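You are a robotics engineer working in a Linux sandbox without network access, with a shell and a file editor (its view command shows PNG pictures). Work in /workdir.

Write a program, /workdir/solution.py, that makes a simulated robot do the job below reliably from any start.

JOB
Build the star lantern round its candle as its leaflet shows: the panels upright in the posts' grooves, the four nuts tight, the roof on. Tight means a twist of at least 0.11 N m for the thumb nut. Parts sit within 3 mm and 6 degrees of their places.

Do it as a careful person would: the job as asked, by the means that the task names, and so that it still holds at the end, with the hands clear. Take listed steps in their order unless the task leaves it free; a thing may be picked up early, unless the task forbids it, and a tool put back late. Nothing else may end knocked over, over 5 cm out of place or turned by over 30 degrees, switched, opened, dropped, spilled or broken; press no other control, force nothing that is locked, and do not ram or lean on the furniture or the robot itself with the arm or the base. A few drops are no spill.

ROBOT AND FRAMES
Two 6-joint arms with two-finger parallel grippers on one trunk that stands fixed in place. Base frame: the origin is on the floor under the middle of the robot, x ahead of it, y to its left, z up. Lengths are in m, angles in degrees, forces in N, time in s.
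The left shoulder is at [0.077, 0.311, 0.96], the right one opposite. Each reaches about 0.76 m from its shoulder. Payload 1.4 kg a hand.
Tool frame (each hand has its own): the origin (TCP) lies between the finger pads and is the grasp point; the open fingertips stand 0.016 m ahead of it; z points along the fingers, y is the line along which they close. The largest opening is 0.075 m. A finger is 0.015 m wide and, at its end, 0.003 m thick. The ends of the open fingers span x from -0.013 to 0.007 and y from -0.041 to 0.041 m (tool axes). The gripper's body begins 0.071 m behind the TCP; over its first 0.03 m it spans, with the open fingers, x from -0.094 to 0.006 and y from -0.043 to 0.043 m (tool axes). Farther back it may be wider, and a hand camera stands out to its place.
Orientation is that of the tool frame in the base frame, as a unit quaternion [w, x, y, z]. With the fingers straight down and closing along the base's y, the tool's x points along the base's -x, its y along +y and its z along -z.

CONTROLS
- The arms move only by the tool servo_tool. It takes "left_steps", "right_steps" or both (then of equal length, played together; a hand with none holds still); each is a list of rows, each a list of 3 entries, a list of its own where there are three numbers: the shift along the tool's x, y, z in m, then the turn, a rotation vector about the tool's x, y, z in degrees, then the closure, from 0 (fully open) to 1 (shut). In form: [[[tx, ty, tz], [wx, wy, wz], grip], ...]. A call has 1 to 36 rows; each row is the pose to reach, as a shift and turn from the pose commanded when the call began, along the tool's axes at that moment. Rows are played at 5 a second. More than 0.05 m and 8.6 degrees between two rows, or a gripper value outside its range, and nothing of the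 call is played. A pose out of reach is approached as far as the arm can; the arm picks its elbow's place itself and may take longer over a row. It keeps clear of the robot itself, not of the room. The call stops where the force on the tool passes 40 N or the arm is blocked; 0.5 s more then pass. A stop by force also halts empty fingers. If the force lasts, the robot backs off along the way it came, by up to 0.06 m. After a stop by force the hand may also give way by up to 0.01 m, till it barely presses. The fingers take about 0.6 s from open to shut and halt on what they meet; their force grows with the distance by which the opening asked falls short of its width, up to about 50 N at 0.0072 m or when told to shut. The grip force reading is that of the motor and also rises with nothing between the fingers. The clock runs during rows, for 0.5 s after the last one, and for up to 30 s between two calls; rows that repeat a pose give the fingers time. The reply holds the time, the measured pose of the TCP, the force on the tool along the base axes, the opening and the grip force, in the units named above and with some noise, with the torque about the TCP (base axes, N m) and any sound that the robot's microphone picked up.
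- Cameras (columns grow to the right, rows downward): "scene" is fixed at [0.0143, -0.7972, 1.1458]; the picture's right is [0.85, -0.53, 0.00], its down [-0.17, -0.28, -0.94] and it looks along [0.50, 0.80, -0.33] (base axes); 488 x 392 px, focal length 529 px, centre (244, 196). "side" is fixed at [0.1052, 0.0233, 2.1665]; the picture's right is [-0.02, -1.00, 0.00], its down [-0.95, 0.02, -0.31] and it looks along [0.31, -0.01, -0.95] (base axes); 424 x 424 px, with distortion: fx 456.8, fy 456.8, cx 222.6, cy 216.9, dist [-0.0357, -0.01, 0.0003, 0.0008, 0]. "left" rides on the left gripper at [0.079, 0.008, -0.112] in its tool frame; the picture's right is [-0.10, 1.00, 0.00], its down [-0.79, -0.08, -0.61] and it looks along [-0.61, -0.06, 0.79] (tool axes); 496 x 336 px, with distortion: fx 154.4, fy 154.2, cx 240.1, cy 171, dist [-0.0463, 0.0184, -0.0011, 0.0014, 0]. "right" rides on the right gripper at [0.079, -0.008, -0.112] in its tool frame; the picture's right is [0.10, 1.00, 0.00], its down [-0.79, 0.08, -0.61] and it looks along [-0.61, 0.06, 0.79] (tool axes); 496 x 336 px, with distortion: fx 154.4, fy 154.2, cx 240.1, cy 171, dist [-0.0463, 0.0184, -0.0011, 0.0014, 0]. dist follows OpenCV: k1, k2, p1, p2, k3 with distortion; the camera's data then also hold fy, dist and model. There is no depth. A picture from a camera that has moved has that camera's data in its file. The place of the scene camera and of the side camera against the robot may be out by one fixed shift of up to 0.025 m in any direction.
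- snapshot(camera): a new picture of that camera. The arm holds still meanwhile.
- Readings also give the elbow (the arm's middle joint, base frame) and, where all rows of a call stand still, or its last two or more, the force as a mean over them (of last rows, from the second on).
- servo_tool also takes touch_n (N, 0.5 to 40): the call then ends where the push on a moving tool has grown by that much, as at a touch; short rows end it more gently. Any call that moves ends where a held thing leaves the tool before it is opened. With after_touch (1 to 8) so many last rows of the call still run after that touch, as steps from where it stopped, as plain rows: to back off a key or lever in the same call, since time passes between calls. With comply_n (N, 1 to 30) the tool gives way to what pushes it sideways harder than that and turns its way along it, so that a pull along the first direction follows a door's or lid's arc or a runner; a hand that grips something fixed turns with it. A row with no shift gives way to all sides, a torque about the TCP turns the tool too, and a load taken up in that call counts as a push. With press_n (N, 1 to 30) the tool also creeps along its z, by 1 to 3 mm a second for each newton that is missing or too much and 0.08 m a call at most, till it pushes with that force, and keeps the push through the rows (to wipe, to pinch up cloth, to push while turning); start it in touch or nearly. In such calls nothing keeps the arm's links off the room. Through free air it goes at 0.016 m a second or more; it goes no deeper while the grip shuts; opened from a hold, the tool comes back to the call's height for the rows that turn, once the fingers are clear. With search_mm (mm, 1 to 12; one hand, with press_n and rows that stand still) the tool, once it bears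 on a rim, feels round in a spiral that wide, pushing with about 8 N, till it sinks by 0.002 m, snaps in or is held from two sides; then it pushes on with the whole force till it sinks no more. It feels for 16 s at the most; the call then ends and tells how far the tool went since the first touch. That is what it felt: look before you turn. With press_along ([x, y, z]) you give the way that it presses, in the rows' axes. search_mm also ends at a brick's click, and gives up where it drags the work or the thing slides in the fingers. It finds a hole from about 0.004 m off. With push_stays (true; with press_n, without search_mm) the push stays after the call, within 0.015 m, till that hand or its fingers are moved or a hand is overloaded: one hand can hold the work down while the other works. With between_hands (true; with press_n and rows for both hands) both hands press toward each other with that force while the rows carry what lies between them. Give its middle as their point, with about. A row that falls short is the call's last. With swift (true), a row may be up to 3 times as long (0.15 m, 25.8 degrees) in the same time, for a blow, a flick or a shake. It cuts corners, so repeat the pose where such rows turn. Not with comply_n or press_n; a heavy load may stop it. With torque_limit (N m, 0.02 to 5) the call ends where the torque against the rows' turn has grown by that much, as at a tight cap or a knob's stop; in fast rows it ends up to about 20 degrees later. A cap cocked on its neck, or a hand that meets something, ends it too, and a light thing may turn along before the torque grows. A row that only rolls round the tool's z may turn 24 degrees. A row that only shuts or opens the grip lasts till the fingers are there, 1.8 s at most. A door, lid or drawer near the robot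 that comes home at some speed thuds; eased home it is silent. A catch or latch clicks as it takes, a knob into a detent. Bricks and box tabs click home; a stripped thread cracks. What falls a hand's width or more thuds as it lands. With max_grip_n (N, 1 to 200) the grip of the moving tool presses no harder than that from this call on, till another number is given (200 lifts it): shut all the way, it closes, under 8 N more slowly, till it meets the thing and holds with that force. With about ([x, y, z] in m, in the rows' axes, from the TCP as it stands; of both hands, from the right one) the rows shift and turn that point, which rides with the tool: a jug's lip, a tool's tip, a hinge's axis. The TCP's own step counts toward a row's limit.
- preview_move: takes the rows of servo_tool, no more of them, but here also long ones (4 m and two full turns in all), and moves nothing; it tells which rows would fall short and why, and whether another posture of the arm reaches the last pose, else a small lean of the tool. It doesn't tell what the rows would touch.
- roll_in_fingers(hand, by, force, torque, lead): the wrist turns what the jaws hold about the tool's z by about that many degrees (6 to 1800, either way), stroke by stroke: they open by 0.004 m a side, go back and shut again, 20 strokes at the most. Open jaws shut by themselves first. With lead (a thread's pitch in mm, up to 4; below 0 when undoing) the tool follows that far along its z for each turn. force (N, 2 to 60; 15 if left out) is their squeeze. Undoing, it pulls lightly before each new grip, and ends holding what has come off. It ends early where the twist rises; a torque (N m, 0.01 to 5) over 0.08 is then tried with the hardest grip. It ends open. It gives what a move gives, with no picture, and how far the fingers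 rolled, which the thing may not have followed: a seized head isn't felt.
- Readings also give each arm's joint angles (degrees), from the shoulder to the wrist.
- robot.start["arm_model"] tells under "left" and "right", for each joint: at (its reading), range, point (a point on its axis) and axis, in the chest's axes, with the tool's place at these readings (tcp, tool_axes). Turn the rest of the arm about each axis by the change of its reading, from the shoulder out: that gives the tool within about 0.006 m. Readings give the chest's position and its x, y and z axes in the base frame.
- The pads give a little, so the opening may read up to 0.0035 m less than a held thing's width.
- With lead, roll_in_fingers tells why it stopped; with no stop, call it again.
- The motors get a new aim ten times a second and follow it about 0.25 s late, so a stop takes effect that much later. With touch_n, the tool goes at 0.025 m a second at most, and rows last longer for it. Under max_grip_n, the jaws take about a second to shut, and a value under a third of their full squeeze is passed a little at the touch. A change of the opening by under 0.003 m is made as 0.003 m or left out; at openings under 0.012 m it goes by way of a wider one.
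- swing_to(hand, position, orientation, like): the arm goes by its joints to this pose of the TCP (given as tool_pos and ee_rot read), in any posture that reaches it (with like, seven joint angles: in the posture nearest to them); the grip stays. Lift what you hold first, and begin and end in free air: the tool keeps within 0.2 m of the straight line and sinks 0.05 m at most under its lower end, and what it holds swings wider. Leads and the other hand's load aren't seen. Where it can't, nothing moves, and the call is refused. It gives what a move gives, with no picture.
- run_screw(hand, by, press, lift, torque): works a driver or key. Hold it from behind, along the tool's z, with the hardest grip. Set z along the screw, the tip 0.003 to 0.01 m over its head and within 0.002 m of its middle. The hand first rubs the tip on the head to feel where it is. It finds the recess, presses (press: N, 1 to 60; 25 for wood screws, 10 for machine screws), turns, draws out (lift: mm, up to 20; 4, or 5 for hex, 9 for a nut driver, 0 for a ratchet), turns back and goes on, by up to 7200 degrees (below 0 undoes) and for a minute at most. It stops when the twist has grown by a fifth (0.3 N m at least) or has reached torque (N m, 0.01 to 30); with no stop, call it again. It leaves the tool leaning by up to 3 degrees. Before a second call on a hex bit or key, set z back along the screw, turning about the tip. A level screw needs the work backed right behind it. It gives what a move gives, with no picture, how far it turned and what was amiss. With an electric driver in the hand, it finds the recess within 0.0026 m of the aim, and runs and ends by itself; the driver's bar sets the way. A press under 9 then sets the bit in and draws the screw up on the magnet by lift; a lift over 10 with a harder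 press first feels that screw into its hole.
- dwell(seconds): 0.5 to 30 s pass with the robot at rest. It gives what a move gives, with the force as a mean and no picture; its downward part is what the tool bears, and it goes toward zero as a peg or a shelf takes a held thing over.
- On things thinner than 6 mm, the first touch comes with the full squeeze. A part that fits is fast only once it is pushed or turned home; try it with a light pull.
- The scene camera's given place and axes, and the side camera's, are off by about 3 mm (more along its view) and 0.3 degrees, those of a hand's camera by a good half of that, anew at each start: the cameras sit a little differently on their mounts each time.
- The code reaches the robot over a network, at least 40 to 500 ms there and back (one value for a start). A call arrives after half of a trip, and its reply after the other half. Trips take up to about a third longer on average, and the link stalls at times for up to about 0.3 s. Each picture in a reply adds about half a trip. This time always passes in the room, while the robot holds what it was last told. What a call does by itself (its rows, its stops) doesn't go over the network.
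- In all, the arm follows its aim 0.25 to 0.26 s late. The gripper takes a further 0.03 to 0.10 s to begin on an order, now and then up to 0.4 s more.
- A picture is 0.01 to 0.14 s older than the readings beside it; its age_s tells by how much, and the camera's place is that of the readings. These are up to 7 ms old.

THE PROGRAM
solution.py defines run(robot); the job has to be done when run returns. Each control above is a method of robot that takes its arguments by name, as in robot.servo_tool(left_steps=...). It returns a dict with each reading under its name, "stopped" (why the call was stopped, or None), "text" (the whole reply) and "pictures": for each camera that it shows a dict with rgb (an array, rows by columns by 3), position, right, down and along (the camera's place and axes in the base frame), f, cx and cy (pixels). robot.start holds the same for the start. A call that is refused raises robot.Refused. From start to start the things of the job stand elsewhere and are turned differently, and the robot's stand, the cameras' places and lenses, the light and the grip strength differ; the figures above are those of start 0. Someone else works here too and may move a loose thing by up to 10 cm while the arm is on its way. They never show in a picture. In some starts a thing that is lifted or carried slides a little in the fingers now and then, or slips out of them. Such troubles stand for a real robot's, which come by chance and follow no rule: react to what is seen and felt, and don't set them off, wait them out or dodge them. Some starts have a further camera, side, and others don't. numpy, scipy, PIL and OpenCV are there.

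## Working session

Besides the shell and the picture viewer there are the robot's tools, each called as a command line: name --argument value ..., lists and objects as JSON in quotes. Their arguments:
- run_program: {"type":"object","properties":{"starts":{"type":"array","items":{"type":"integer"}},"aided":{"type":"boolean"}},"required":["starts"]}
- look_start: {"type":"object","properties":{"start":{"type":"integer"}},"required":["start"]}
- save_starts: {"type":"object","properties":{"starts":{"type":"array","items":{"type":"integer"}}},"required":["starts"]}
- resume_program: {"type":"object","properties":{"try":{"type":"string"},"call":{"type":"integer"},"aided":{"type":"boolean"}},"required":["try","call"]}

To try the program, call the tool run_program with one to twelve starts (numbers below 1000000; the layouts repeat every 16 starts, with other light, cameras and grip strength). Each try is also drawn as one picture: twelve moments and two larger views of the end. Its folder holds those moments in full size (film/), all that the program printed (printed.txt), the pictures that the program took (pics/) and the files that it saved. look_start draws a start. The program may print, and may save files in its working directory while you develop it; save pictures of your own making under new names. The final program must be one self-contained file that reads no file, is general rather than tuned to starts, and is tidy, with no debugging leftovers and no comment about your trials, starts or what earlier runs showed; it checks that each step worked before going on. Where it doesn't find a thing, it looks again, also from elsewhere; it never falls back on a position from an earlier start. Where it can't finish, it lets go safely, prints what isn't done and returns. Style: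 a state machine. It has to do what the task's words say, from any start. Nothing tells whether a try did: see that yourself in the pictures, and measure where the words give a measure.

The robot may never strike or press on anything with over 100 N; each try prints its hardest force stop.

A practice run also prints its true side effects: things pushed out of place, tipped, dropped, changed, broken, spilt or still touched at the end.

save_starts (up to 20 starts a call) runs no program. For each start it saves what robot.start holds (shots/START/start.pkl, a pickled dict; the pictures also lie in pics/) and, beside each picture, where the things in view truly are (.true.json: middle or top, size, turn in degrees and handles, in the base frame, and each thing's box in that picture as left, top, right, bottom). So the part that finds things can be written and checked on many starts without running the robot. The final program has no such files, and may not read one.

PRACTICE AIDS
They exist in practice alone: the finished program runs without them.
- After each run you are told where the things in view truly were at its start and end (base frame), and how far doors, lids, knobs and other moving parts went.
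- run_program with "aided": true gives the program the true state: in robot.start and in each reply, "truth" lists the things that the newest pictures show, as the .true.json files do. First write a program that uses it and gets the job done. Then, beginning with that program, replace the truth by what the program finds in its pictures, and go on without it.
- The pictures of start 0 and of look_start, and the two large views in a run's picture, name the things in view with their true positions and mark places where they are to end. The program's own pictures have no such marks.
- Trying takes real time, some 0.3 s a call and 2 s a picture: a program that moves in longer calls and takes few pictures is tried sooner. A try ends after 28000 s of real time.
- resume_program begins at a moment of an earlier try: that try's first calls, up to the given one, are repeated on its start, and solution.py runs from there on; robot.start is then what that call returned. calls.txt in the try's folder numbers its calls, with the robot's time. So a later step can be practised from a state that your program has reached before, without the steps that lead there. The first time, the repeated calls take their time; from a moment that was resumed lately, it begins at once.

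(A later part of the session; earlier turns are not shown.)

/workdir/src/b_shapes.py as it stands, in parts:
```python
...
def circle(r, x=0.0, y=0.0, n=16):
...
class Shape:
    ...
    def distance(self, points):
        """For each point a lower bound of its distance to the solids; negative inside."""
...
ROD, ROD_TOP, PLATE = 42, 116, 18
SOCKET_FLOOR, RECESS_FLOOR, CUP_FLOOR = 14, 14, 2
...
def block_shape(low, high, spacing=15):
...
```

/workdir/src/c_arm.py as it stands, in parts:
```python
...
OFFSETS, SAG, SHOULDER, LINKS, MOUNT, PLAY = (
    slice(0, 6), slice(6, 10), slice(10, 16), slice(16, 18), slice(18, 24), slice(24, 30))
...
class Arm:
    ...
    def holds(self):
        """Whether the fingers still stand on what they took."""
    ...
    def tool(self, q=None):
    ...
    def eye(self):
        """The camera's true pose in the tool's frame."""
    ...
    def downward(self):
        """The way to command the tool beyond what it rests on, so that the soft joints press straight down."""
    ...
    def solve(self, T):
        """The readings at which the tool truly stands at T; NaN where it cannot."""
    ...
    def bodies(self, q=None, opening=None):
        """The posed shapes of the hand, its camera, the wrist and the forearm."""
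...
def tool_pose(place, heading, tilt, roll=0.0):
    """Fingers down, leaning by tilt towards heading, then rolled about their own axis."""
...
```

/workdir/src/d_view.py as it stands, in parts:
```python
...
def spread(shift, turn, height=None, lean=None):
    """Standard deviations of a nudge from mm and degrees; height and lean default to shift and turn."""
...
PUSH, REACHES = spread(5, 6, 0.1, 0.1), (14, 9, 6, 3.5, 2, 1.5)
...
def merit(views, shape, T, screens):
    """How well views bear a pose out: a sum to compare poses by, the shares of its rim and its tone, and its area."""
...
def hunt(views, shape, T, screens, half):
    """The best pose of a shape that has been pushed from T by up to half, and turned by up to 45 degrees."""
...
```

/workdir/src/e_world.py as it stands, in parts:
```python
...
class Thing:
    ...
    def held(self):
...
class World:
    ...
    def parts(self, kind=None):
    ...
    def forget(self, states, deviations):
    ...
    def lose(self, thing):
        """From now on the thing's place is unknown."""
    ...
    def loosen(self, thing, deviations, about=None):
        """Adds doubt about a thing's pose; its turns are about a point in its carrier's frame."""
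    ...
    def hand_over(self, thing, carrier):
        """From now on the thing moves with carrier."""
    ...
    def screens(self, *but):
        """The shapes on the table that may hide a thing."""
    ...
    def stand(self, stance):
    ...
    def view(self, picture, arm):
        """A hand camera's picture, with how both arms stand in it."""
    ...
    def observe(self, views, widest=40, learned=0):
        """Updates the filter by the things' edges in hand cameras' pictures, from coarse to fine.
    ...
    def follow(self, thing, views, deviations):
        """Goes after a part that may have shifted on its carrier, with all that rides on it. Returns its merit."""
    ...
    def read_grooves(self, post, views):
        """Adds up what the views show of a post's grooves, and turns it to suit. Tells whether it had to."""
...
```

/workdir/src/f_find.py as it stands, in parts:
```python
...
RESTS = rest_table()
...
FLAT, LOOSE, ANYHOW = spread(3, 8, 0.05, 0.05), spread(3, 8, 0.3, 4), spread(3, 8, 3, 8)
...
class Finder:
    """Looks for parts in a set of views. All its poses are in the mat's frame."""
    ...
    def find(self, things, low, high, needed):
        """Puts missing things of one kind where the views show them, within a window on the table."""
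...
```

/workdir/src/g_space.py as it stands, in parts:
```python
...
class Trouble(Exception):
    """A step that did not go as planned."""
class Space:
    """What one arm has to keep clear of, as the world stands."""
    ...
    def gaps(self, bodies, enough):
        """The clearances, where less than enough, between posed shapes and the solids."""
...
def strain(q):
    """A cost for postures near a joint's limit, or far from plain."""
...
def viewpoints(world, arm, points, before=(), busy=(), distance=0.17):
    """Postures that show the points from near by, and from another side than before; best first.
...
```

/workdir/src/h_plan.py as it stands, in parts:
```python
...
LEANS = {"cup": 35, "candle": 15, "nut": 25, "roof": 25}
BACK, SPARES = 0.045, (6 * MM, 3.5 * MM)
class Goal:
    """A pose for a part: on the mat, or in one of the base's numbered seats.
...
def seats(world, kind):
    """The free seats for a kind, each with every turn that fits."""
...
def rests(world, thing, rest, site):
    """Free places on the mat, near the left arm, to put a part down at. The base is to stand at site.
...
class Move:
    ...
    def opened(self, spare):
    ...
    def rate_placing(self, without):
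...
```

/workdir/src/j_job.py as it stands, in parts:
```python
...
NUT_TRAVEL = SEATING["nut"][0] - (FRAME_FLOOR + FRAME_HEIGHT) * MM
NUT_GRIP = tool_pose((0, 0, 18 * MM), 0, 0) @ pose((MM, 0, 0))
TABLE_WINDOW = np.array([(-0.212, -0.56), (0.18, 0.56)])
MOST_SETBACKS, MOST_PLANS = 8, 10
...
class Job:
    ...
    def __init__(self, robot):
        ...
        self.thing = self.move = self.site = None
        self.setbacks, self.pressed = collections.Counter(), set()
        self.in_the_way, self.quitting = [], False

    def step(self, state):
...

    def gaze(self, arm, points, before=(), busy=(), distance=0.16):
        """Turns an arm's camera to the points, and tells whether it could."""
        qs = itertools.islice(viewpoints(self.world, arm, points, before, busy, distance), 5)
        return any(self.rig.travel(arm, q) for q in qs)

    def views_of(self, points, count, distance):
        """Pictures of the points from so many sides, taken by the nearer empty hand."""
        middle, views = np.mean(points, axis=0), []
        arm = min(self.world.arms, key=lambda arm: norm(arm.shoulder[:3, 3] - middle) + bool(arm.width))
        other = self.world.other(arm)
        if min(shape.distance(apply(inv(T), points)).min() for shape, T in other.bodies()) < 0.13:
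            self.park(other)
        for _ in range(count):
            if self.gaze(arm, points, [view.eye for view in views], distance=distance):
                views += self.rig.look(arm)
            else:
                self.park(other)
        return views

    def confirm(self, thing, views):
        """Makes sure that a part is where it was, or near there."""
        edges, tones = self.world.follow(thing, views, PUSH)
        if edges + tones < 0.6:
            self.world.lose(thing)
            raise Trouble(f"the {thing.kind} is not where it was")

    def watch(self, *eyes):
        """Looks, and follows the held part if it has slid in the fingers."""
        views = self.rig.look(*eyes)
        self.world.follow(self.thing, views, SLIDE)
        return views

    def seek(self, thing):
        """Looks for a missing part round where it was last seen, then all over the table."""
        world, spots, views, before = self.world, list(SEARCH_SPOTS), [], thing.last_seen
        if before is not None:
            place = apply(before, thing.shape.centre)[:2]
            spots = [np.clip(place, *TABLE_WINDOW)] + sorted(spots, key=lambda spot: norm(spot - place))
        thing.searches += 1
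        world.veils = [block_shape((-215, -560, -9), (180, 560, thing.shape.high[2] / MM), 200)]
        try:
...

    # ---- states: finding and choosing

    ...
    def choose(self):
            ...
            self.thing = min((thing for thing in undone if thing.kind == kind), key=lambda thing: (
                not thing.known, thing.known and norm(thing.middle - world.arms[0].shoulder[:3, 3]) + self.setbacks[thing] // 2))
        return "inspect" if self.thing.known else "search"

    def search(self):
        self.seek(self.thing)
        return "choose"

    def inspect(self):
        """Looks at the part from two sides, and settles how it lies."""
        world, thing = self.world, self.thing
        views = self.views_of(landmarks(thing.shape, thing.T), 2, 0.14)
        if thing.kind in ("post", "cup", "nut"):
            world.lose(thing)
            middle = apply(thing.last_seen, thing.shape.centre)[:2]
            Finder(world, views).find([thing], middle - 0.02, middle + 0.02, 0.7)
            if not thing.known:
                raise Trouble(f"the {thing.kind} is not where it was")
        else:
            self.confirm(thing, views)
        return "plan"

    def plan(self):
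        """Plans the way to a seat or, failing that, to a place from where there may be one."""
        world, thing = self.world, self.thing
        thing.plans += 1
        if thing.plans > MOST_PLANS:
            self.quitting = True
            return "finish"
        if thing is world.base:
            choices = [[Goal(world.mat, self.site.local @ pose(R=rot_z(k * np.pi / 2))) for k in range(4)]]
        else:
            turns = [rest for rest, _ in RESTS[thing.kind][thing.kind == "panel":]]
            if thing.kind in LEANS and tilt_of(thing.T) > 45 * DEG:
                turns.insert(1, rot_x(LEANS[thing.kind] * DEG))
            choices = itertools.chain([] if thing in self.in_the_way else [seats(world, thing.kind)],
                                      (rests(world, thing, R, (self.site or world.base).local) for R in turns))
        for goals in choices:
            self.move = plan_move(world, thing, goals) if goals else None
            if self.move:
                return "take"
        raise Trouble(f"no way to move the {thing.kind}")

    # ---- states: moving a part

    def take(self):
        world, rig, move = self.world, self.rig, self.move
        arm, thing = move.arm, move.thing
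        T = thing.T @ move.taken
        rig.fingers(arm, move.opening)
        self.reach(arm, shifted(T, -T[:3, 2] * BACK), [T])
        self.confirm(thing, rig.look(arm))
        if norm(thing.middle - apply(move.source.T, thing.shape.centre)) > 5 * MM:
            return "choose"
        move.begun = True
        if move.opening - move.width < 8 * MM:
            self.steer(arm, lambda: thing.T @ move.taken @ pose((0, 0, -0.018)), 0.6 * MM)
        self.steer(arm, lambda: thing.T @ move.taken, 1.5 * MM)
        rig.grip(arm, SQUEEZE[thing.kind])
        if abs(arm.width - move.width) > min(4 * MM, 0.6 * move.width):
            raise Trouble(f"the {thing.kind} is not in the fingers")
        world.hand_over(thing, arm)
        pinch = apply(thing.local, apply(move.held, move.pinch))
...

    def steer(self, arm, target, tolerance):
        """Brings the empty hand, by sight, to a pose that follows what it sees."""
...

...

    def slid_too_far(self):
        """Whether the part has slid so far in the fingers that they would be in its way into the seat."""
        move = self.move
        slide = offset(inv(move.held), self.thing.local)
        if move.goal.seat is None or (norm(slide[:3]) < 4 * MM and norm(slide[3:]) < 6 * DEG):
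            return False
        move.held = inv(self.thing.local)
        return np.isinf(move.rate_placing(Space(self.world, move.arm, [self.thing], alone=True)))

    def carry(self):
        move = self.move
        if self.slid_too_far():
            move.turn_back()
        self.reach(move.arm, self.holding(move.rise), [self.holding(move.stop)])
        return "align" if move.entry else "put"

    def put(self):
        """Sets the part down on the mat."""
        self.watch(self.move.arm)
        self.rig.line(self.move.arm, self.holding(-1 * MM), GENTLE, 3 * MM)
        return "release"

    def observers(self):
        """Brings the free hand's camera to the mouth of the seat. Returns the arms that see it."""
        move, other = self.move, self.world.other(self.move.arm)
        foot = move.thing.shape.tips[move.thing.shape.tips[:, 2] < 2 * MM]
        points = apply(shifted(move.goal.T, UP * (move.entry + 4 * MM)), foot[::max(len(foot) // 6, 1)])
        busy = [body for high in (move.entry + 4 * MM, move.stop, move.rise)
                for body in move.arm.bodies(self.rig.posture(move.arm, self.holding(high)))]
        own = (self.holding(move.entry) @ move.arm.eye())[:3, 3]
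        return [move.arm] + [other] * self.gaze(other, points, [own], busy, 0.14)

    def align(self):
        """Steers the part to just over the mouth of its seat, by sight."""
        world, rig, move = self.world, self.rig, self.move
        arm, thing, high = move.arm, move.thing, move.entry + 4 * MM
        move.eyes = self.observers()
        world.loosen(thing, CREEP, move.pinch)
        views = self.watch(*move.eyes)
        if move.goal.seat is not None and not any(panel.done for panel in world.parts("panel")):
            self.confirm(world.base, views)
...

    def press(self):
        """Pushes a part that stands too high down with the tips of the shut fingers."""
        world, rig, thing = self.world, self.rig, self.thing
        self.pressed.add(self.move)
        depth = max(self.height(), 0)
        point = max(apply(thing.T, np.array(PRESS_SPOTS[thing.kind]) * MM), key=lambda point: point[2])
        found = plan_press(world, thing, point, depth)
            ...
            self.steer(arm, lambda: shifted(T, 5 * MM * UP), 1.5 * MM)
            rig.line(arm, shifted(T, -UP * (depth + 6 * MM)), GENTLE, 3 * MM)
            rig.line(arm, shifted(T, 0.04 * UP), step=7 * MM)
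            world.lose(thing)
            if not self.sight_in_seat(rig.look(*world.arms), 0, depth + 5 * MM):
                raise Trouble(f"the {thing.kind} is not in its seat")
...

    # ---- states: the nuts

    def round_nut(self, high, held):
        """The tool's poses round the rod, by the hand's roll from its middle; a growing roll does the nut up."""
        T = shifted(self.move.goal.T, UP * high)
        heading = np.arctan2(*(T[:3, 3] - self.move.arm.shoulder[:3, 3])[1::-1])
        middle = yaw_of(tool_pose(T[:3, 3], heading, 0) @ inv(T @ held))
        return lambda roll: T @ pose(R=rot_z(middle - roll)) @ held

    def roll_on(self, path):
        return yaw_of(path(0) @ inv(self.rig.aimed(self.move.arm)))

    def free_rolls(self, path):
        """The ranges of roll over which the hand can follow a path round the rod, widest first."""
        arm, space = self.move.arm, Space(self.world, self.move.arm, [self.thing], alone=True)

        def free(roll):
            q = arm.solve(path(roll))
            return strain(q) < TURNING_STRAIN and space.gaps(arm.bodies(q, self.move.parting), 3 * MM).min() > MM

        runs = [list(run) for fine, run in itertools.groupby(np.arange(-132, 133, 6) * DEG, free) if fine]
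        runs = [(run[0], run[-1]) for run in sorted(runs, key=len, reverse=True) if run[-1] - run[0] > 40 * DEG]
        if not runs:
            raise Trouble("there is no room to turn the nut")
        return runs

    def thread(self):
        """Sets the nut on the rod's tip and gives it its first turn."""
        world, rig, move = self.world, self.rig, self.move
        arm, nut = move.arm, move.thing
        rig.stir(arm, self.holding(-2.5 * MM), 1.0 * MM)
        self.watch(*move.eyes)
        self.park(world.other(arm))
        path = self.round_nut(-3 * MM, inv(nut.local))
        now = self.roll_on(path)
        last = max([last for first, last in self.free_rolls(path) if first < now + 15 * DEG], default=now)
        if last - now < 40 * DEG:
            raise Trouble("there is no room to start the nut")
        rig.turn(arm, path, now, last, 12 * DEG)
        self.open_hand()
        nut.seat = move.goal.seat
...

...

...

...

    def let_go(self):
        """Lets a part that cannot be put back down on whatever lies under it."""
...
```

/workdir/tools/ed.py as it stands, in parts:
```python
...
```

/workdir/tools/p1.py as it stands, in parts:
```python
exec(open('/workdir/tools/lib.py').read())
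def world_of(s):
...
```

```bash
cd /workdir && cat > /tmp/an/ed5.py <<'EOF'
import sys;sys.path.insert(0,'/workdir/tools')
from ed import sub,cut
sub('j',('''NUT_GRIP = tool_pose((0, 0, 18 * MM), 0, 0) @ pose((MM, 0, 0))
''','''NUT_GRIP = tool_pose((0, 0, 19 * MM - NUT_TRAVEL), 0, 0) @ pose((MM, 0, 0))
PITCH = 0.7 * MM
# The twist to read off a tight nut, in N m. The reading holds the joints' friction too, so this leaves room for it.
TIGHT = 0.26
'''),
('''        self.setbacks, self.pressed = collections.Counter(), set()
        self.in_the_way, self.quitting = [], False
''','''        self.setbacks, self.in_the_way, self.quitting = collections.Counter(), [], False
'''))
cut('j','    def gaze(self','    # ---- states: finding and choosing','''    def gaze(self, arm, points, before=(), busy=(), distance=0.16):
        """Turns an arm's camera to the points, and tells whether it could."""
        for q in itertools.islice(viewpoints(self.world, arm, points, before, busy, distance), 5):
            with contextlib.suppress(FellShort):
                if self.rig.travel(arm, q):
                    return True
        return False

    def views_of(self, points, count, distance, before=()):
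        """Pictures of the points from so many new sides, taken by the nearer empty hand."""
        middle, views = np.mean(points, axis=0), []
        arm = min(self.world.arms, key=lambda arm: norm(arm.shoulder[:3, 3] - middle) + bool(arm.width))
        other = self.world.other(arm)
        if min(shape.distance(apply(inv(T), points)).min() for shape, T in other.bodies()) < 0.13:
            self.park(other)
        for _ in range(count):
            if self.gaze(arm, points, [view.eye for view in [*before, *views]], distance=distance):
                views += self.rig.look(arm)
            else:
                self.park(other)
        return views

    def confirm(self, thing, views, deviations=PUSH):
        """Makes sure that a part is where it was, or near there."""
        found = self.world.follow(thing, views, deviations)
        if found.edges < (0.15 if thing is self.world.base else 0.24) * found.area / (found.area + 350):
            self.world.lose(thing)
            raise Trouble(f"the {thing.kind} is not where it was")

    def watch(self, *eyes):
        """Looks, and follows the held part if it has slid in the fingers."""
        views = self.rig.look(*eyes)
        self.world.follow(self.thing, views, SLIDE)
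        return views

    def spot(self, thing, views, window):
        """Looks for a missing part in the views. The base is sought with what has been built on it."""
        world, shape = self.world, thing.last_figure
        if shape in (None, thing.shape):
            return Finder(world, views).find([thing], *window, max(1.0 - 0.1 * thing.searches, 0.7))
        start = world.mat.T @ pose([*window.mean(0), thing.last_seen[2, 3]], thing.last_seen[:3, :3])
        T = hunt(views, shape, start, world.screens(), 0.12)
        if merit(views, shape, T, world.screens()).edges > 0.2:
            world.put(thing, T, FLAT)

    def seek(self, thing):
        """Looks for a missing part round where it was last seen, then all over the table."""
        world, spots, views, before = self.world, list(SEARCH_SPOTS), [], thing.last_seen
        if before is not None:
            place = apply(before, thing.shape.centre)[:2]
            spots = [np.clip(place, *TABLE_WINDOW)] + sorted(spots, key=lambda spot: norm(spot - place))
        thing.searches += 1
        world.veils = [block_shape((-215, -560, -9), (180, 560, (thing.last_figure or thing.shape).high[2] / MM), 200)]
        try:
            for spot in spots:
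                points = apply(world.mat.T, np.c_[spot + np.array(circle(0.05, n=6)), np.full(6, 0.02)])
                views = views[-6:] + self.views_of(points, 2 if views else 3, 0.19)
                self.spot(thing, views, np.clip([spot - 0.15, spot + 0.15], *TABLE_WINDOW))
                if thing.known:
                    break
            else:
                raise Trouble(f"a {thing.kind} is nowhere to be seen")
        finally:
            world.veils = []
        if thing is world.base and before is not None:
            quarters = np.round(wrap(yaw_of(before) - yaw_of(thing.local)) / (np.pi / 2))
            thing.local = thing.local @ pose(R=rot_z(quarters * np.pi / 2))

    def sight_in_seat(self, views, highest):
        """Looks for the part in its seat, or up to a height over it, and tells whether it is there."""
        world, thing, goal = self.world, self.thing, self.move.goal
        poses = [shifted(goal.T, UP * high) for high in np.arange(-self.run_down(), highest, 1.5 * MM)]
        merits = [merit(views, thing.shape, T, world.screens(thing)) for T in poses]
        best = max(range(len(poses)), key=lambda k: merits[k].total * (1 if k else 1.1))
        if merits[best].edges < 0.12 or merits[best].edges + merits[best].tones < 0.65:
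            return False
        world.put(thing, poses[best], spread(0.7, 2, 1, 1.5))
        world.hand_over(thing, goal.carrier)
        thing.seat = goal.seat
        world.observe(views, 3)
        return True

''')
cut('j','    def search(self)','    def plan(self)','''    def search(self):
        """Looks for a missing part: in its seat if it was last seen there, else on the table."""
        world, thing, move = self.world, self.thing, self.thing.move
        taken = [None] + [other.seat for other in world.parts(thing.kind)]
        if (move and move.goal.seat not in taken and move.goal.carrier.known
                and norm((world.mat.T @ thing.last_seen - move.goal.T)[:2, 3]) < 0.05):
            self.move = move
            if self.sight_in_seat(self.views_of(landmarks(thing.shape, move.goal.T), 2, 0.14), move.goal.entry + 2 * MM):
                return "check"
        self.seek(thing)
        return "choose"

    def inspect(self):
        """Looks at the part from two sides or more, and settles how it lies."""
        world, thing = self.world, self.thing
        points = landmarks(thing.shape, thing.T)
        views = self.views_of(points, 2, 0.14)
        if thing.kind in ("post", "cup", "nut") and thing.carrier is world.mat:
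            world.lose(thing)
            middle = apply(thing.last_seen, thing.shape.centre)[:2]
            Finder(world, views).find([thing], middle - 0.02, middle + 0.02, 0.7)
            if not thing.known:
                raise Trouble(f"the {thing.kind} is not where it was")
        else:
            self.confirm(thing, views)
        more = views
        while thing.kind == "post" and more:
            world.read_grooves(thing, more)
            sure = np.abs(thing.votes[:2] - thing.votes[2:]).min() >= 5
            more = [] if sure or len(views) > 4 else self.views_of(points, 1, 0.13, views)
            views = views + more
        return "plan"

    def choices(self, seated):
        """Sets of goals for the part, best first: its seats, then places from where there may be a way to them."""
        world, thing = self.world, self.thing
        if thing is world.base:
            yield [Goal(world.mat, self.site.local @ pose(R=rot_z(k * np.pi / 2))) for k in range(4)]
            return
        if seated and thing not in self.in_the_way:
            yield seats(world, thing.kind)
        if thing.held:
            yield [goal for goal in (self.move.goal, self.move.source) if goal.seat is None]
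        turns = [rest for rest, _ in RESTS[thing.kind][thing.kind == "panel":]]
        if thing.kind in LEANS and tilt_of(thing.T) > 45 * DEG:
            turns.insert(1, rot_x(LEANS[thing.kind] * DEG))
        for R in turns:
            yield rests(world, thing, R, (self.site or world.base).local)

''')
cut('j','    def plan(self)','    def steer(self','''    def plan(self):
        thing = self.thing
        thing.plans += 1
        if thing.plans > MOST_PLANS:
            return "finish"
        for goals in filter(None, self.choices(seated=True)):
            self.move = thing.move = plan_move(self.world, thing, goals)
            if self.move:
                return "take"
        raise Trouble(f"no way to move the {thing.kind}")

    # ---- states: moving a part

    def take(self):
        """Brings the hand round the part by sight, and grips it."""
        world, rig, move = self.world, self.rig, self.move
        arm, thing = move.arm, move.thing
        T = thing.T @ move.taken
        rig.fingers(arm, move.opening)
        self.reach(arm, shifted(T, -T[:3, 2] * BACK), [T])
        views = rig.look(arm)
        self.confirm(thing, views)
        if norm(thing.middle - apply(move.source.T, thing.shape.centre)) > 5 * MM:
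            return "choose"
        if thing.kind == "post" and world.read_grooves(thing, views):
            return "plan"
        move.near = True
        if move.opening - move.width < 8 * MM:
            self.steer(arm, lambda: thing.T @ move.taken @ pose((0, 0, -0.018)), 0.6 * MM)
        self.steer(arm, lambda: thing.T @ move.taken, 1.5 * MM)
        self.pinch(SQUEEZE[thing.kind])
        world.hand_over(thing, arm)
        pinch, narrow = apply(thing.local, apply(move.held, move.pinch)), move.width < 0.05
        turn = rot_log(move.held[:3, :3].T @ thing.local[:3, :3].T) * [1, 0, narrow]
        thing.local = pose(pinch * [1, 0, 1], rot_exp(turn)) @ shifted(thing.local, -pinch)
        world.forget(thing.states, np.zeros(6))
        world.loosen(thing, np.r_[np.array([1, 0.3, 1]) * MM, np.array([0.3, 3, 0.2 if narrow else 2]) * DEG], pinch)
        return "lift"

    def pinch(self, force):
        """Shuts the fingers, and makes sure by their opening that the part is between them."""
        move = self.move
        self.rig.grip(move.arm, force)
        if abs(move.arm.width - move.width) > min(4 * MM, 0.6 * move.width):
            self.world.lose(move.thing)
            raise Trouble(f"the {move.thing.kind} is not in the fingers")

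    def lift(self):
        """Lifts the part, and learns how far its weight draws the arm down."""
        rig, move, arm = self.rig, self.move, self.move.arm
        lifted = shifted(arm.tool(), UP * move.lift)
        move.ceiling = lifted[2, 3]
        rig.line(arm, shifted(lifted, 4 * MM * UP), step=4 * MM)
        for _ in range(4):
            rig.line(arm, lifted, UPRIGHT)
            rig.weigh(arm, UPRIGHT, 0.8)
            if arm.tool()[2, 3] > lifted[2, 3] - 6 * MM:
                self.watch(arm)
                return "redirect" if self.slid_too_far() else "carry"
        rig.line(arm, shifted(lifted, -UP * move.lift))
        self.world.lose(move.thing)
        raise Trouble(f"the {move.thing.kind} does not come up")

''')
cut('j','    def slid_too_far','    def press(self','''    def slid_too_far(self):
        """Whether the part has slid so far in the fingers that the plan for putting it down no longer holds."""
        move = self.move
        slide = offset(move.held, inv(self.thing.local))
        if norm(slide[:3]) < 3 * MM and norm(slide[3:]) < 5 * DEG:
            return False
        move.held = inv(self.thing.local)
        space = Space(self.world, move.arm, [self.thing], alone=True)
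        return norm(slide[3:]) > 15 * DEG or np.isinf(move.rate_placing(space))

    def keep_hold(self):
        if self.slid_too_far():
            raise Trouble(f"the {self.thing.kind} has slid in the fingers")

    def redirect(self):
        """Finds a goal for the part as it now lies in the fingers."""
        move = self.move
        for goals in itertools.chain(self.choices(seated=not move.given_up), [[move.source]]):
            if plan_placing(move, [goal for goal in goals if goal not in move.given_up]):
                return "carry"
        raise Trouble(f"there is no place for the {self.thing.kind}")

    def carry(self):
        move = self.move
        self.reach(move.arm, self.holding(move.goal.rise), [self.holding(move.stop)])
        move.ceiling = move.arm.tool()[2, 3]
        return "align" if move.goal.entry else "put"

    def put(self):
        """Sets the part down on the mat."""
        self.watch(self.move.arm)
        self.keep_hold()
        self.rig.line(self.move.arm, self.holding(-1 * MM), GENTLE, 3 * MM)
        return "release"

    def observers(self):
        """Brings the free hand's camera to the mouth of the seat. Returns the arms that see it."""
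        move, goal, other = self.move, self.move.goal, self.world.other(self.move.arm)
        foot = move.thing.shape.tips[move.thing.shape.tips[:, 2] < 2 * MM]
        points = apply(shifted(goal.T, UP * (goal.entry + 4 * MM)), foot[::max(len(foot) // 6, 1)])
        busy = [body for high in (goal.entry + 4 * MM, move.stop, goal.rise)
                for body in move.arm.bodies(self.rig.posture(move.arm, self.holding(high)))]
        own = (self.holding(goal.entry) @ move.arm.eye())[:3, 3]
        return [move.arm] + [other] * self.gaze(other, points, [own], busy, 0.14 + 0.01 * self.setbacks[move.thing])

    def align(self):
        """Steers the part to just over the mouth of its seat, by sight."""
        world, rig, move, goal = self.world, self.rig, self.move, self.move.goal
        arm, thing, high = move.arm, move.thing, goal.entry + 4 * MM
        move.eyes = self.observers()
        world.loosen(thing, CREEP, move.pinch)
        views = self.watch(*move.eyes)
        if goal.seat is not None:
            self.confirm(world.base, views)
        if thing.kind == "post" and world.read_grooves(thing, views):
            return "redirect"
        if self.slid_too_far():
            return "redirect"
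        if norm((thing.T - goal.T)[:2, 3]) > 0.015:
            raise Trouble(f"the {thing.kind} is not over its seat")
        if goal.rise > goal.entry + 30 * MM:
            rig.line(arm, self.holding(goal.entry + 20 * MM), step=7 * MM)
            self.watch(*move.eyes)
        shake, tolerance = FULL, (0.6 if thing.kind in ("panel", "nut", "frame") else 0.9) * MM
        for attempt in range(6):
            self.keep_hold()
            T = self.holding(high)
            if shake is UPRIGHT:
                q = np.where(UPRIGHT > 0, rig.posture(arm, T), rig.commanded(arm))
                T = arm.tool(q + arm.errors[PLAY] * LASTING)
            rig.line(arm, T, shake)
            rig.weigh(arm, shake, 1 / (attempt + 2))
            self.watch(*move.eyes)
            miss = offset(shifted(goal.T, UP * high), thing.T)
            ahead, aside = (rot_z(-arm.q[0]) @ miss[:3])[:2]
            shake = UPRIGHT if abs(aside) < 0.8 * tolerance and norm(miss[3:]) < 0.8 * DEG else FULL
            if shake is UPRIGHT and np.hypot(ahead, aside) < tolerance * (1 + attempt / 4):
                break
        if norm(miss[:2]) > 2.5 * MM:
            raise Trouble(f"the {thing.kind} does not come to rest over its seat")
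        return "insert"

    def sink(self, low, enough, radii, rim=np.inf):
        """Lets the part down towards the height low till it is below enough: straight, or in circles of the radii in mm.

        At the height rim there is an edge that it may catch on.
        """
        world, rig, move = self.world, self.rig, self.move
        for attempt, radius in enumerate(radii):
            self.keep_hold()
            high = self.height()
            outside = high > rim - 1.2 * MM
            if radius:
                if attempt and outside:
                    rig.line(move.arm, self.holding(high + 3 * MM))
                rig.stir(move.arm, self.holding(min(high, rim)), radius * MM, np.clip(min(high, rim) - low, 0, 9 * MM))
            else:
                rig.line(move.arm, self.holding(low), UPRIGHT if outside else GENTLE, 4 * MM, fade=outside or low < 0)
            world.loosen(world.base, spread(0.7, 0.7, 0, 0))
            world.loosen(move.thing, CREEP / 2, move.pinch)
            self.watch(*move.eyes)
            if self.height() < enough + 0.3 * MM * attempt:
                return
        raise Trouble(f"the {move.thing.kind} does not go in")

    def insert(self):
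        """Slides the part into its seat, and makes sure by the depth that it went in."""
        move, kind, entry = self.move, self.thing.kind, self.move.goal.entry
        if entry > 10 * MM:
            self.sink(entry - 7 * MM, entry - 3.8 * MM, (0, 1.0, 1.6, 2.4) if kind == "panel" else (1.2, 2.0, 2.8), entry)
            last = max(move.stop, 7 * MM)
            for low in np.linspace(entry - 7 * MM, last, int(max(entry - last - 8 * MM, 0) / 0.045 + 1.99))[1:]:
                self.sink(low, low + 6 * MM, (0, 1.2, 0, 2.0, 0))
        rim = (PLATE - SOCKET_FLOOR) * MM if kind == "post" else entry
        if rim < 10 * MM:
            self.sink(-2.5 * MM, (2.0 if kind in ("nut", "roof") else 1.2) * MM, (1.2, 2.0, 2.8, 1.6), rim)
        elif not move.stop:
            self.sink(-2.5 * MM, 1.5 * MM, (0, 1.2, 2.0))
        return "release"

    def open_hand(self, opening):
        """Takes the strain off the arm, and opens its fingers."""
        arm = self.move.arm
        if arm.width:
            arm.droop, arm.width = np.zeros(6), 0.0
            self.rig.play(arm, [arm.q])
        self.rig.fingers(arm, opening)
        self.rig.steady(arm)

    def release(self):
        """Lets go and draws back. A panel that was held by its edges slides down the last part of its grooves."""
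        world, rig, move = self.world, self.rig, self.move
        arm, thing = move.arm, move.thing
        world.hand_over(thing, move.goal.carrier)
        self.open_hand(move.parting)
        thing.seat = move.goal.seat
        world.loosen(thing, spread(1, 2, 1 if thing.seat is None else 2, 2))
        rig.line(arm, shifted(rig.aimed(arm), move.retreat), step=7 * MM)
        move.near = False
        if move.stop:
            world.lose(thing)
        views = rig.look(*world.arms)
        if move.stop and not self.sight_in_seat(views, move.stop + 8 * MM):
            raise Trouble(f"the {thing.kind} is not in its seat")
        if thing.seat is not None and thing.kind != "nut":
            self.confirm(thing, views, spread(2, 3, 5, 3))
        return "choose" if thing.seat is None else "check"

    def check(self):
        """Judges by the last look whether the part has come home."""
        thing, move = self.thing, self.move
        miss = offset(move.goal.T, thing.T)
        if thing.kind == "nut":
            return "mount"
        if norm(miss[:2]) < 3 * MM and miss[2] < (1.6 if thing.kind == "post" else 2.2) * MM and tilt_of(thing.T) < 5 * DEG:
            thing.done = True
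            return "choose"
        if thing.kind in PRESS_SPOTS and not move.pressed:
            return "press"
        thing.seat = None
        raise Trouble(f"the {thing.kind} has not come home")

''')
sub('j',('        self.pressed.add(self.move)\n        depth = max(self.height(), 0)\n','        self.move.pressed, depth = True, max(self.height(), 0)\n'),
('rig.look(*world.arms), 0, depth + 5 * MM)','rig.look(*world.arms), depth + 5 * MM)'),
('shifted(T, -UP * (depth + 6 * MM)), GENTLE','shifted(T, -UP * depth + 6 * MM * arm.downward()), GENTLE'))
cut('j','    # ---- states: the nuts','    def let_go(self','''    # ---- states: the nuts

    def round_nut(self, arm):
        """The tool's poses round the rod, by the hand's roll from its middle; a growing roll does the nut up."""
        T = self.move.goal.T
        heading = np.arctan2(*(T[:3, 3] - arm.shoulder[:3, 3])[1::-1])
        middle = yaw_of(tool_pose(T[:3, 3], heading, 0) @ inv(T @ NUT_GRIP))
        return lambda roll: T @ pose(R=rot_z(middle - roll)) @ NUT_GRIP

    def free_rolls(self, arm):
        """The ends of the widest range of roll over which a hand can go round the nut."""
        path, space = self.round_nut(arm), Space(self.world, arm, [self.thing], alone=True)

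        def free(roll):
            q = arm.solve(path(roll))
            return strain(q) < 1.2 and space.gaps(arm.bodies(q, self.move.parting), 3 * MM).min() > MM

        runs = [list(run) for fine, run in itertools.groupby(np.arange(-132, 133, 6) * DEG, free) if fine]
        widest = max(runs, key=len, default=[0.0])
        return widest[0], widest[-1]

    def run_down(self):
        """How far the nut has run down its thread, going by its turns."""
        return min(self.move.turned / (2 * np.pi) * PITCH, NUT_TRAVEL)

    def mount(self):
        """Picks the hand that has the most room to turn the nut, and sends the other one away."""
        move = self.move
        move.parting, move.retreat = move.opened(5 * MM), 0.04 * UP
        move.arm = max(self.world.arms, key=lambda arm: np.ptp(self.free_rolls(arm)))
        self.park(self.world.other(move.arm))
        return "screw"

    def come_round_nut(self, force):
        """Takes the open hand back to the start of a stroke, looks and grips. Returns the stroke's path and its ends."""
        world, rig, move = self.world, self.rig, self.move
        arm, nut = move.arm, move.thing
        (first, last), path = self.free_rolls(arm), self.round_nut(arm)
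        if last - first < 35 * DEG:
            raise Trouble("there is no room to turn the nut")
        nut.local = shifted(move.goal.local, -UP * self.run_down())
        world.forget(nut.states, spread(0.3, 0, 1, 0.5))
        now = yaw_of(path(0) @ inv(rig.aimed(arm)))
        if move.near and norm((path(now) - arm.tool())[:3, 3]) < 0.015:
            rig.turn(arm, path, now, first, 22 * DEG)
        else:
            rig.fingers(arm, move.parting)
            self.reach(arm, shifted(path(first), 0.03 * UP), [path(roll) for roll in np.linspace(first, last, 5)])
            world.loosen(world.base, spread(1, 1, 0, 0))
            self.confirm(world.base, rig.look(arm))
            move.near = True
            rig.line(arm, self.round_nut(arm)(first), GENTLE)
        world.loosen(world.base, spread(1.5, 1.5, 0, 0))
        self.confirm(world.base, rig.look(arm))
        path = self.round_nut(arm)
        if norm((path(first) - arm.tool())[:2, 3]) > 2 * MM:
            rig.line(arm, path(first), GENTLE)
        self.pinch(force)
        return path, first, last

    def screw(self):
        """One stroke with a light grip. It bears down, so that the lantern stays where it is."""
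        rig, move, arm = self.rig, self.move, self.move.arm
        if move.turned * PITCH / (2 * np.pi) > 4 * NUT_TRAVEL:
            raise Trouble("the nut does not run down")
        path, first, last = self.come_round_nut(12)
        down = 8 * MM * arm.downward()
        rig.line(arm, shifted(path(first), down))
        try:
            rig.turn(arm, lambda roll: shifted(path(roll), down), first, last, 14 * DEG, torque_limit=0.1)
            stiff = False
        except Stopped:
            stiff = True
        move.turned += yaw_of(path((first + last) / 2) @ inv(arm.tool())) + (last - first) / 2
        self.open_hand(move.parting)
        return "tighten" if stiff or move.turned * PITCH / (2 * np.pi) > 1.3 * NUT_TRAVEL else "screw"

    def tighten(self):
        """Turns on in small steps with the hardest grip, pressing the lantern on the mat, till the twist is enough."""
        rig, move, arm = self.rig, self.move, self.move.arm
        path, roll, _ = self.come_round_nut(200)
        depth, twists = 16 * MM, [0.0]
        rig.line(arm, shifted(path(roll), depth * arm.downward()))
        while twists[-1] < TIGHT and len(twists) < 16 and (len(twists) < 6 or max(twists[-3:]) > 0.1):
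            roll += np.clip(10 * (TIGHT + 0.04 - twists[-1]), 1, 2.5) * DEG
            depth = min(depth + 2 * MM * (twists[-1] > 0.15), 24 * MM)
            twists.append(rig.twist(arm, shifted(path(roll), depth * arm.downward())))
        self.open_hand(move.parting)
        if twists[-1] < TIGHT and np.mean(twists[-5:]) < 0.19:
            return "screw"
        if self.run_down() < NUT_TRAVEL / 2 and self.height() > -NUT_TRAVEL / 2:
            raise Trouble("the nut sticks before it is down")
        move.thing.done = True
        rig.line(arm, shifted(rig.aimed(arm), move.retreat), step=7 * MM)
        return "choose"

    # ---- states: setbacks and the end

    def recover(self):
        """Gets clear after a setback, and finds out how things stand."""
        world, rig, move, thing = self.world, self.rig, self.move, self.thing
        world.loosen(world.mat, spread(2, 0.4, 0, 0))
        if move is None:
            return "choose"
        arm = move.arm
        if move.near and world.base.known and thing is not world.base:
            world.loosen(world.base, spread(2, 2, 0, 0))
        if thing.held and arm.holds:
            if self.quitting or self.setbacks[thing] % 3 == 0:
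                move.given_up.append(move.goal)
            rig.withdraw(arm, UP * max(move.ceiling - arm.tool()[2, 3], 0.015))
            move.ceiling = 0.0
            if not world.base.known:
                self.seek(world.base)
            world.loosen(thing, 2 * CREEP, move.pinch)
            self.watch(arm)
            with contextlib.suppress(Trouble):
                self.park(world.other(arm))
            return "redirect"
        if thing.seat is None:
            thing.shunned.append((move.source.T @ move.taken)[:3, :3])
        if move.near:
            if not (thing.seat is not None and move.turned):
                world.lose(thing)
            at_source = norm((move.source.T @ move.taken - arm.tool())[:3, 3]) < 0.03
            self.open_hand(move.opening if at_source else move.parting)
            move.near = False
            rig.withdraw(arm, -BACK * arm.tool()[:3, 2] if at_source else move.retreat)
        return "choose"

''')
sub('j',('''        return "inspect" if self.thing.known else "search"
''','''        if self.thing.seat is not None:
            self.move = self.thing.move
            return "check"
        return "inspect" if self.thing.known else "search"
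'''),
('''                not thing.known, thing.known and norm(thing.middle - world.arms[0].shoulder[:3, 3]) + self.setbacks[thing] // 2))
''','''                thing.seat is None, not thing.known,
                thing.known and norm(thing.middle - world.arms[0].shoulder[:3, 3]) + self.setbacks[thing] // 2))
'''))
EOF
python /tmp/an/ed5.py; cat tools/p1.py | head -40
```

```text
exec(open('/workdir/tools/lib.py').read())
def world_of(s):
    st=pickle.load(open(f'/workdir/shots/{s}/start.pkl','rb'));T={}
    for f in glob.glob(f'/workdir/shots/{s}/pics/*.true.json'):
        for t in json.load(open(f))['things']: T[(t['name'],tuple(t['centre']))]=t
    tr=list(T.values());w=World(st);w.put(w.mat,truth_mat(tr),spread(1,1))
    for t in tr:
        k=KIND[t['name']];th=[x for x in w.things if x.kind==k and not x.known][0];c=apply(inv(w.mat.T),t['centre']);R=rot_z(t['yaw']*DEG-yaw_of(w.mat.T))
        if t['tilt']>80: R=R@rot_x(np.pi/2)
        elif t['tilt']>5: R=rot_exp(np.array([0,-1.,0] if abs(c[0])>.17 else [-np.sign(c[1]),0,0])*t['tilt']*DEG)@R
        w.put(th,w.mat.T@w.dropped(k,R,c),spread(1,1))
    for a in w.arms: a.q=PARKED.copy();a.errors[:]=0
    return w
def do(w,c,m):
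    t=m.thing;a=m.arm;P=t.T@m.taken;Q=m.goal.T@m.held
    o=f'{t.kind[:4]}{"" if m.goal.seat is None else m.goal.seat}{a.name[0].upper()}{c:.0f}({np.degrees(np.arccos(-P[2,2])):.0f}/{np.degrees(np.arccos(-Q[2,2])):.0f})'
    sl=np.degrees(norm(offset(m.taken,m.held)[3:]))
    if sl>1: o+=f's{sl:.0f}'
    if m.width>.07: o+='EDGE'
    t.carrier,t.local,t.seat=m.goal.carrier,m.goal.local,m.goal.seat
    return o
def relay(w,t,site):
    for R,_ in RESTS[t.kind]:
        c,m=plan_move(w,t,rests(w,t,R,site))
        if m: return '~'+do(w,c,m)
    return 'NORELAY-'+t.kind
if __name__=='__main__':
  for s in map(int,sys.argv[1:]):
    w=world_of(s);t0=time.time();g,bl=work_spots(w)[0];o=[f'{s}: spot {g.T[:2,3].round(3)} {np.degrees(yaw_of(g.T)):.0f} c{g.cost:.1f}']
    for t in bl: o.append(relay(w,t,g.local))
    c,m=plan_move(w,w.base,[Goal(w.mat,g.local@pose(R=rot_z(k*np.pi/2))) for k in range(4)]);o.append(do(w,c,m) if m else 'NOBASE')
    for k in ['cup','candle']+['post']*4+['panel']*4+['frame']+['nut']*len(w.parts('nut'))+['roof']:
        for att in range(3):
            L=sorted([t for t in w.parts(k) if t.seat is None],key=lambda t:norm(t.middle-w.arms[0].shoulder[:3,3]));t=L[0]
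            c,m=plan_move(w,t,seats(w,k))
            if m: o.append(do(w,c,m));break
            o.append(relay(w,t,w.base.local))
        else: o.append('FAIL');break
    print(*o,f't={time.time()-t0:.0f}',flush=True)
```

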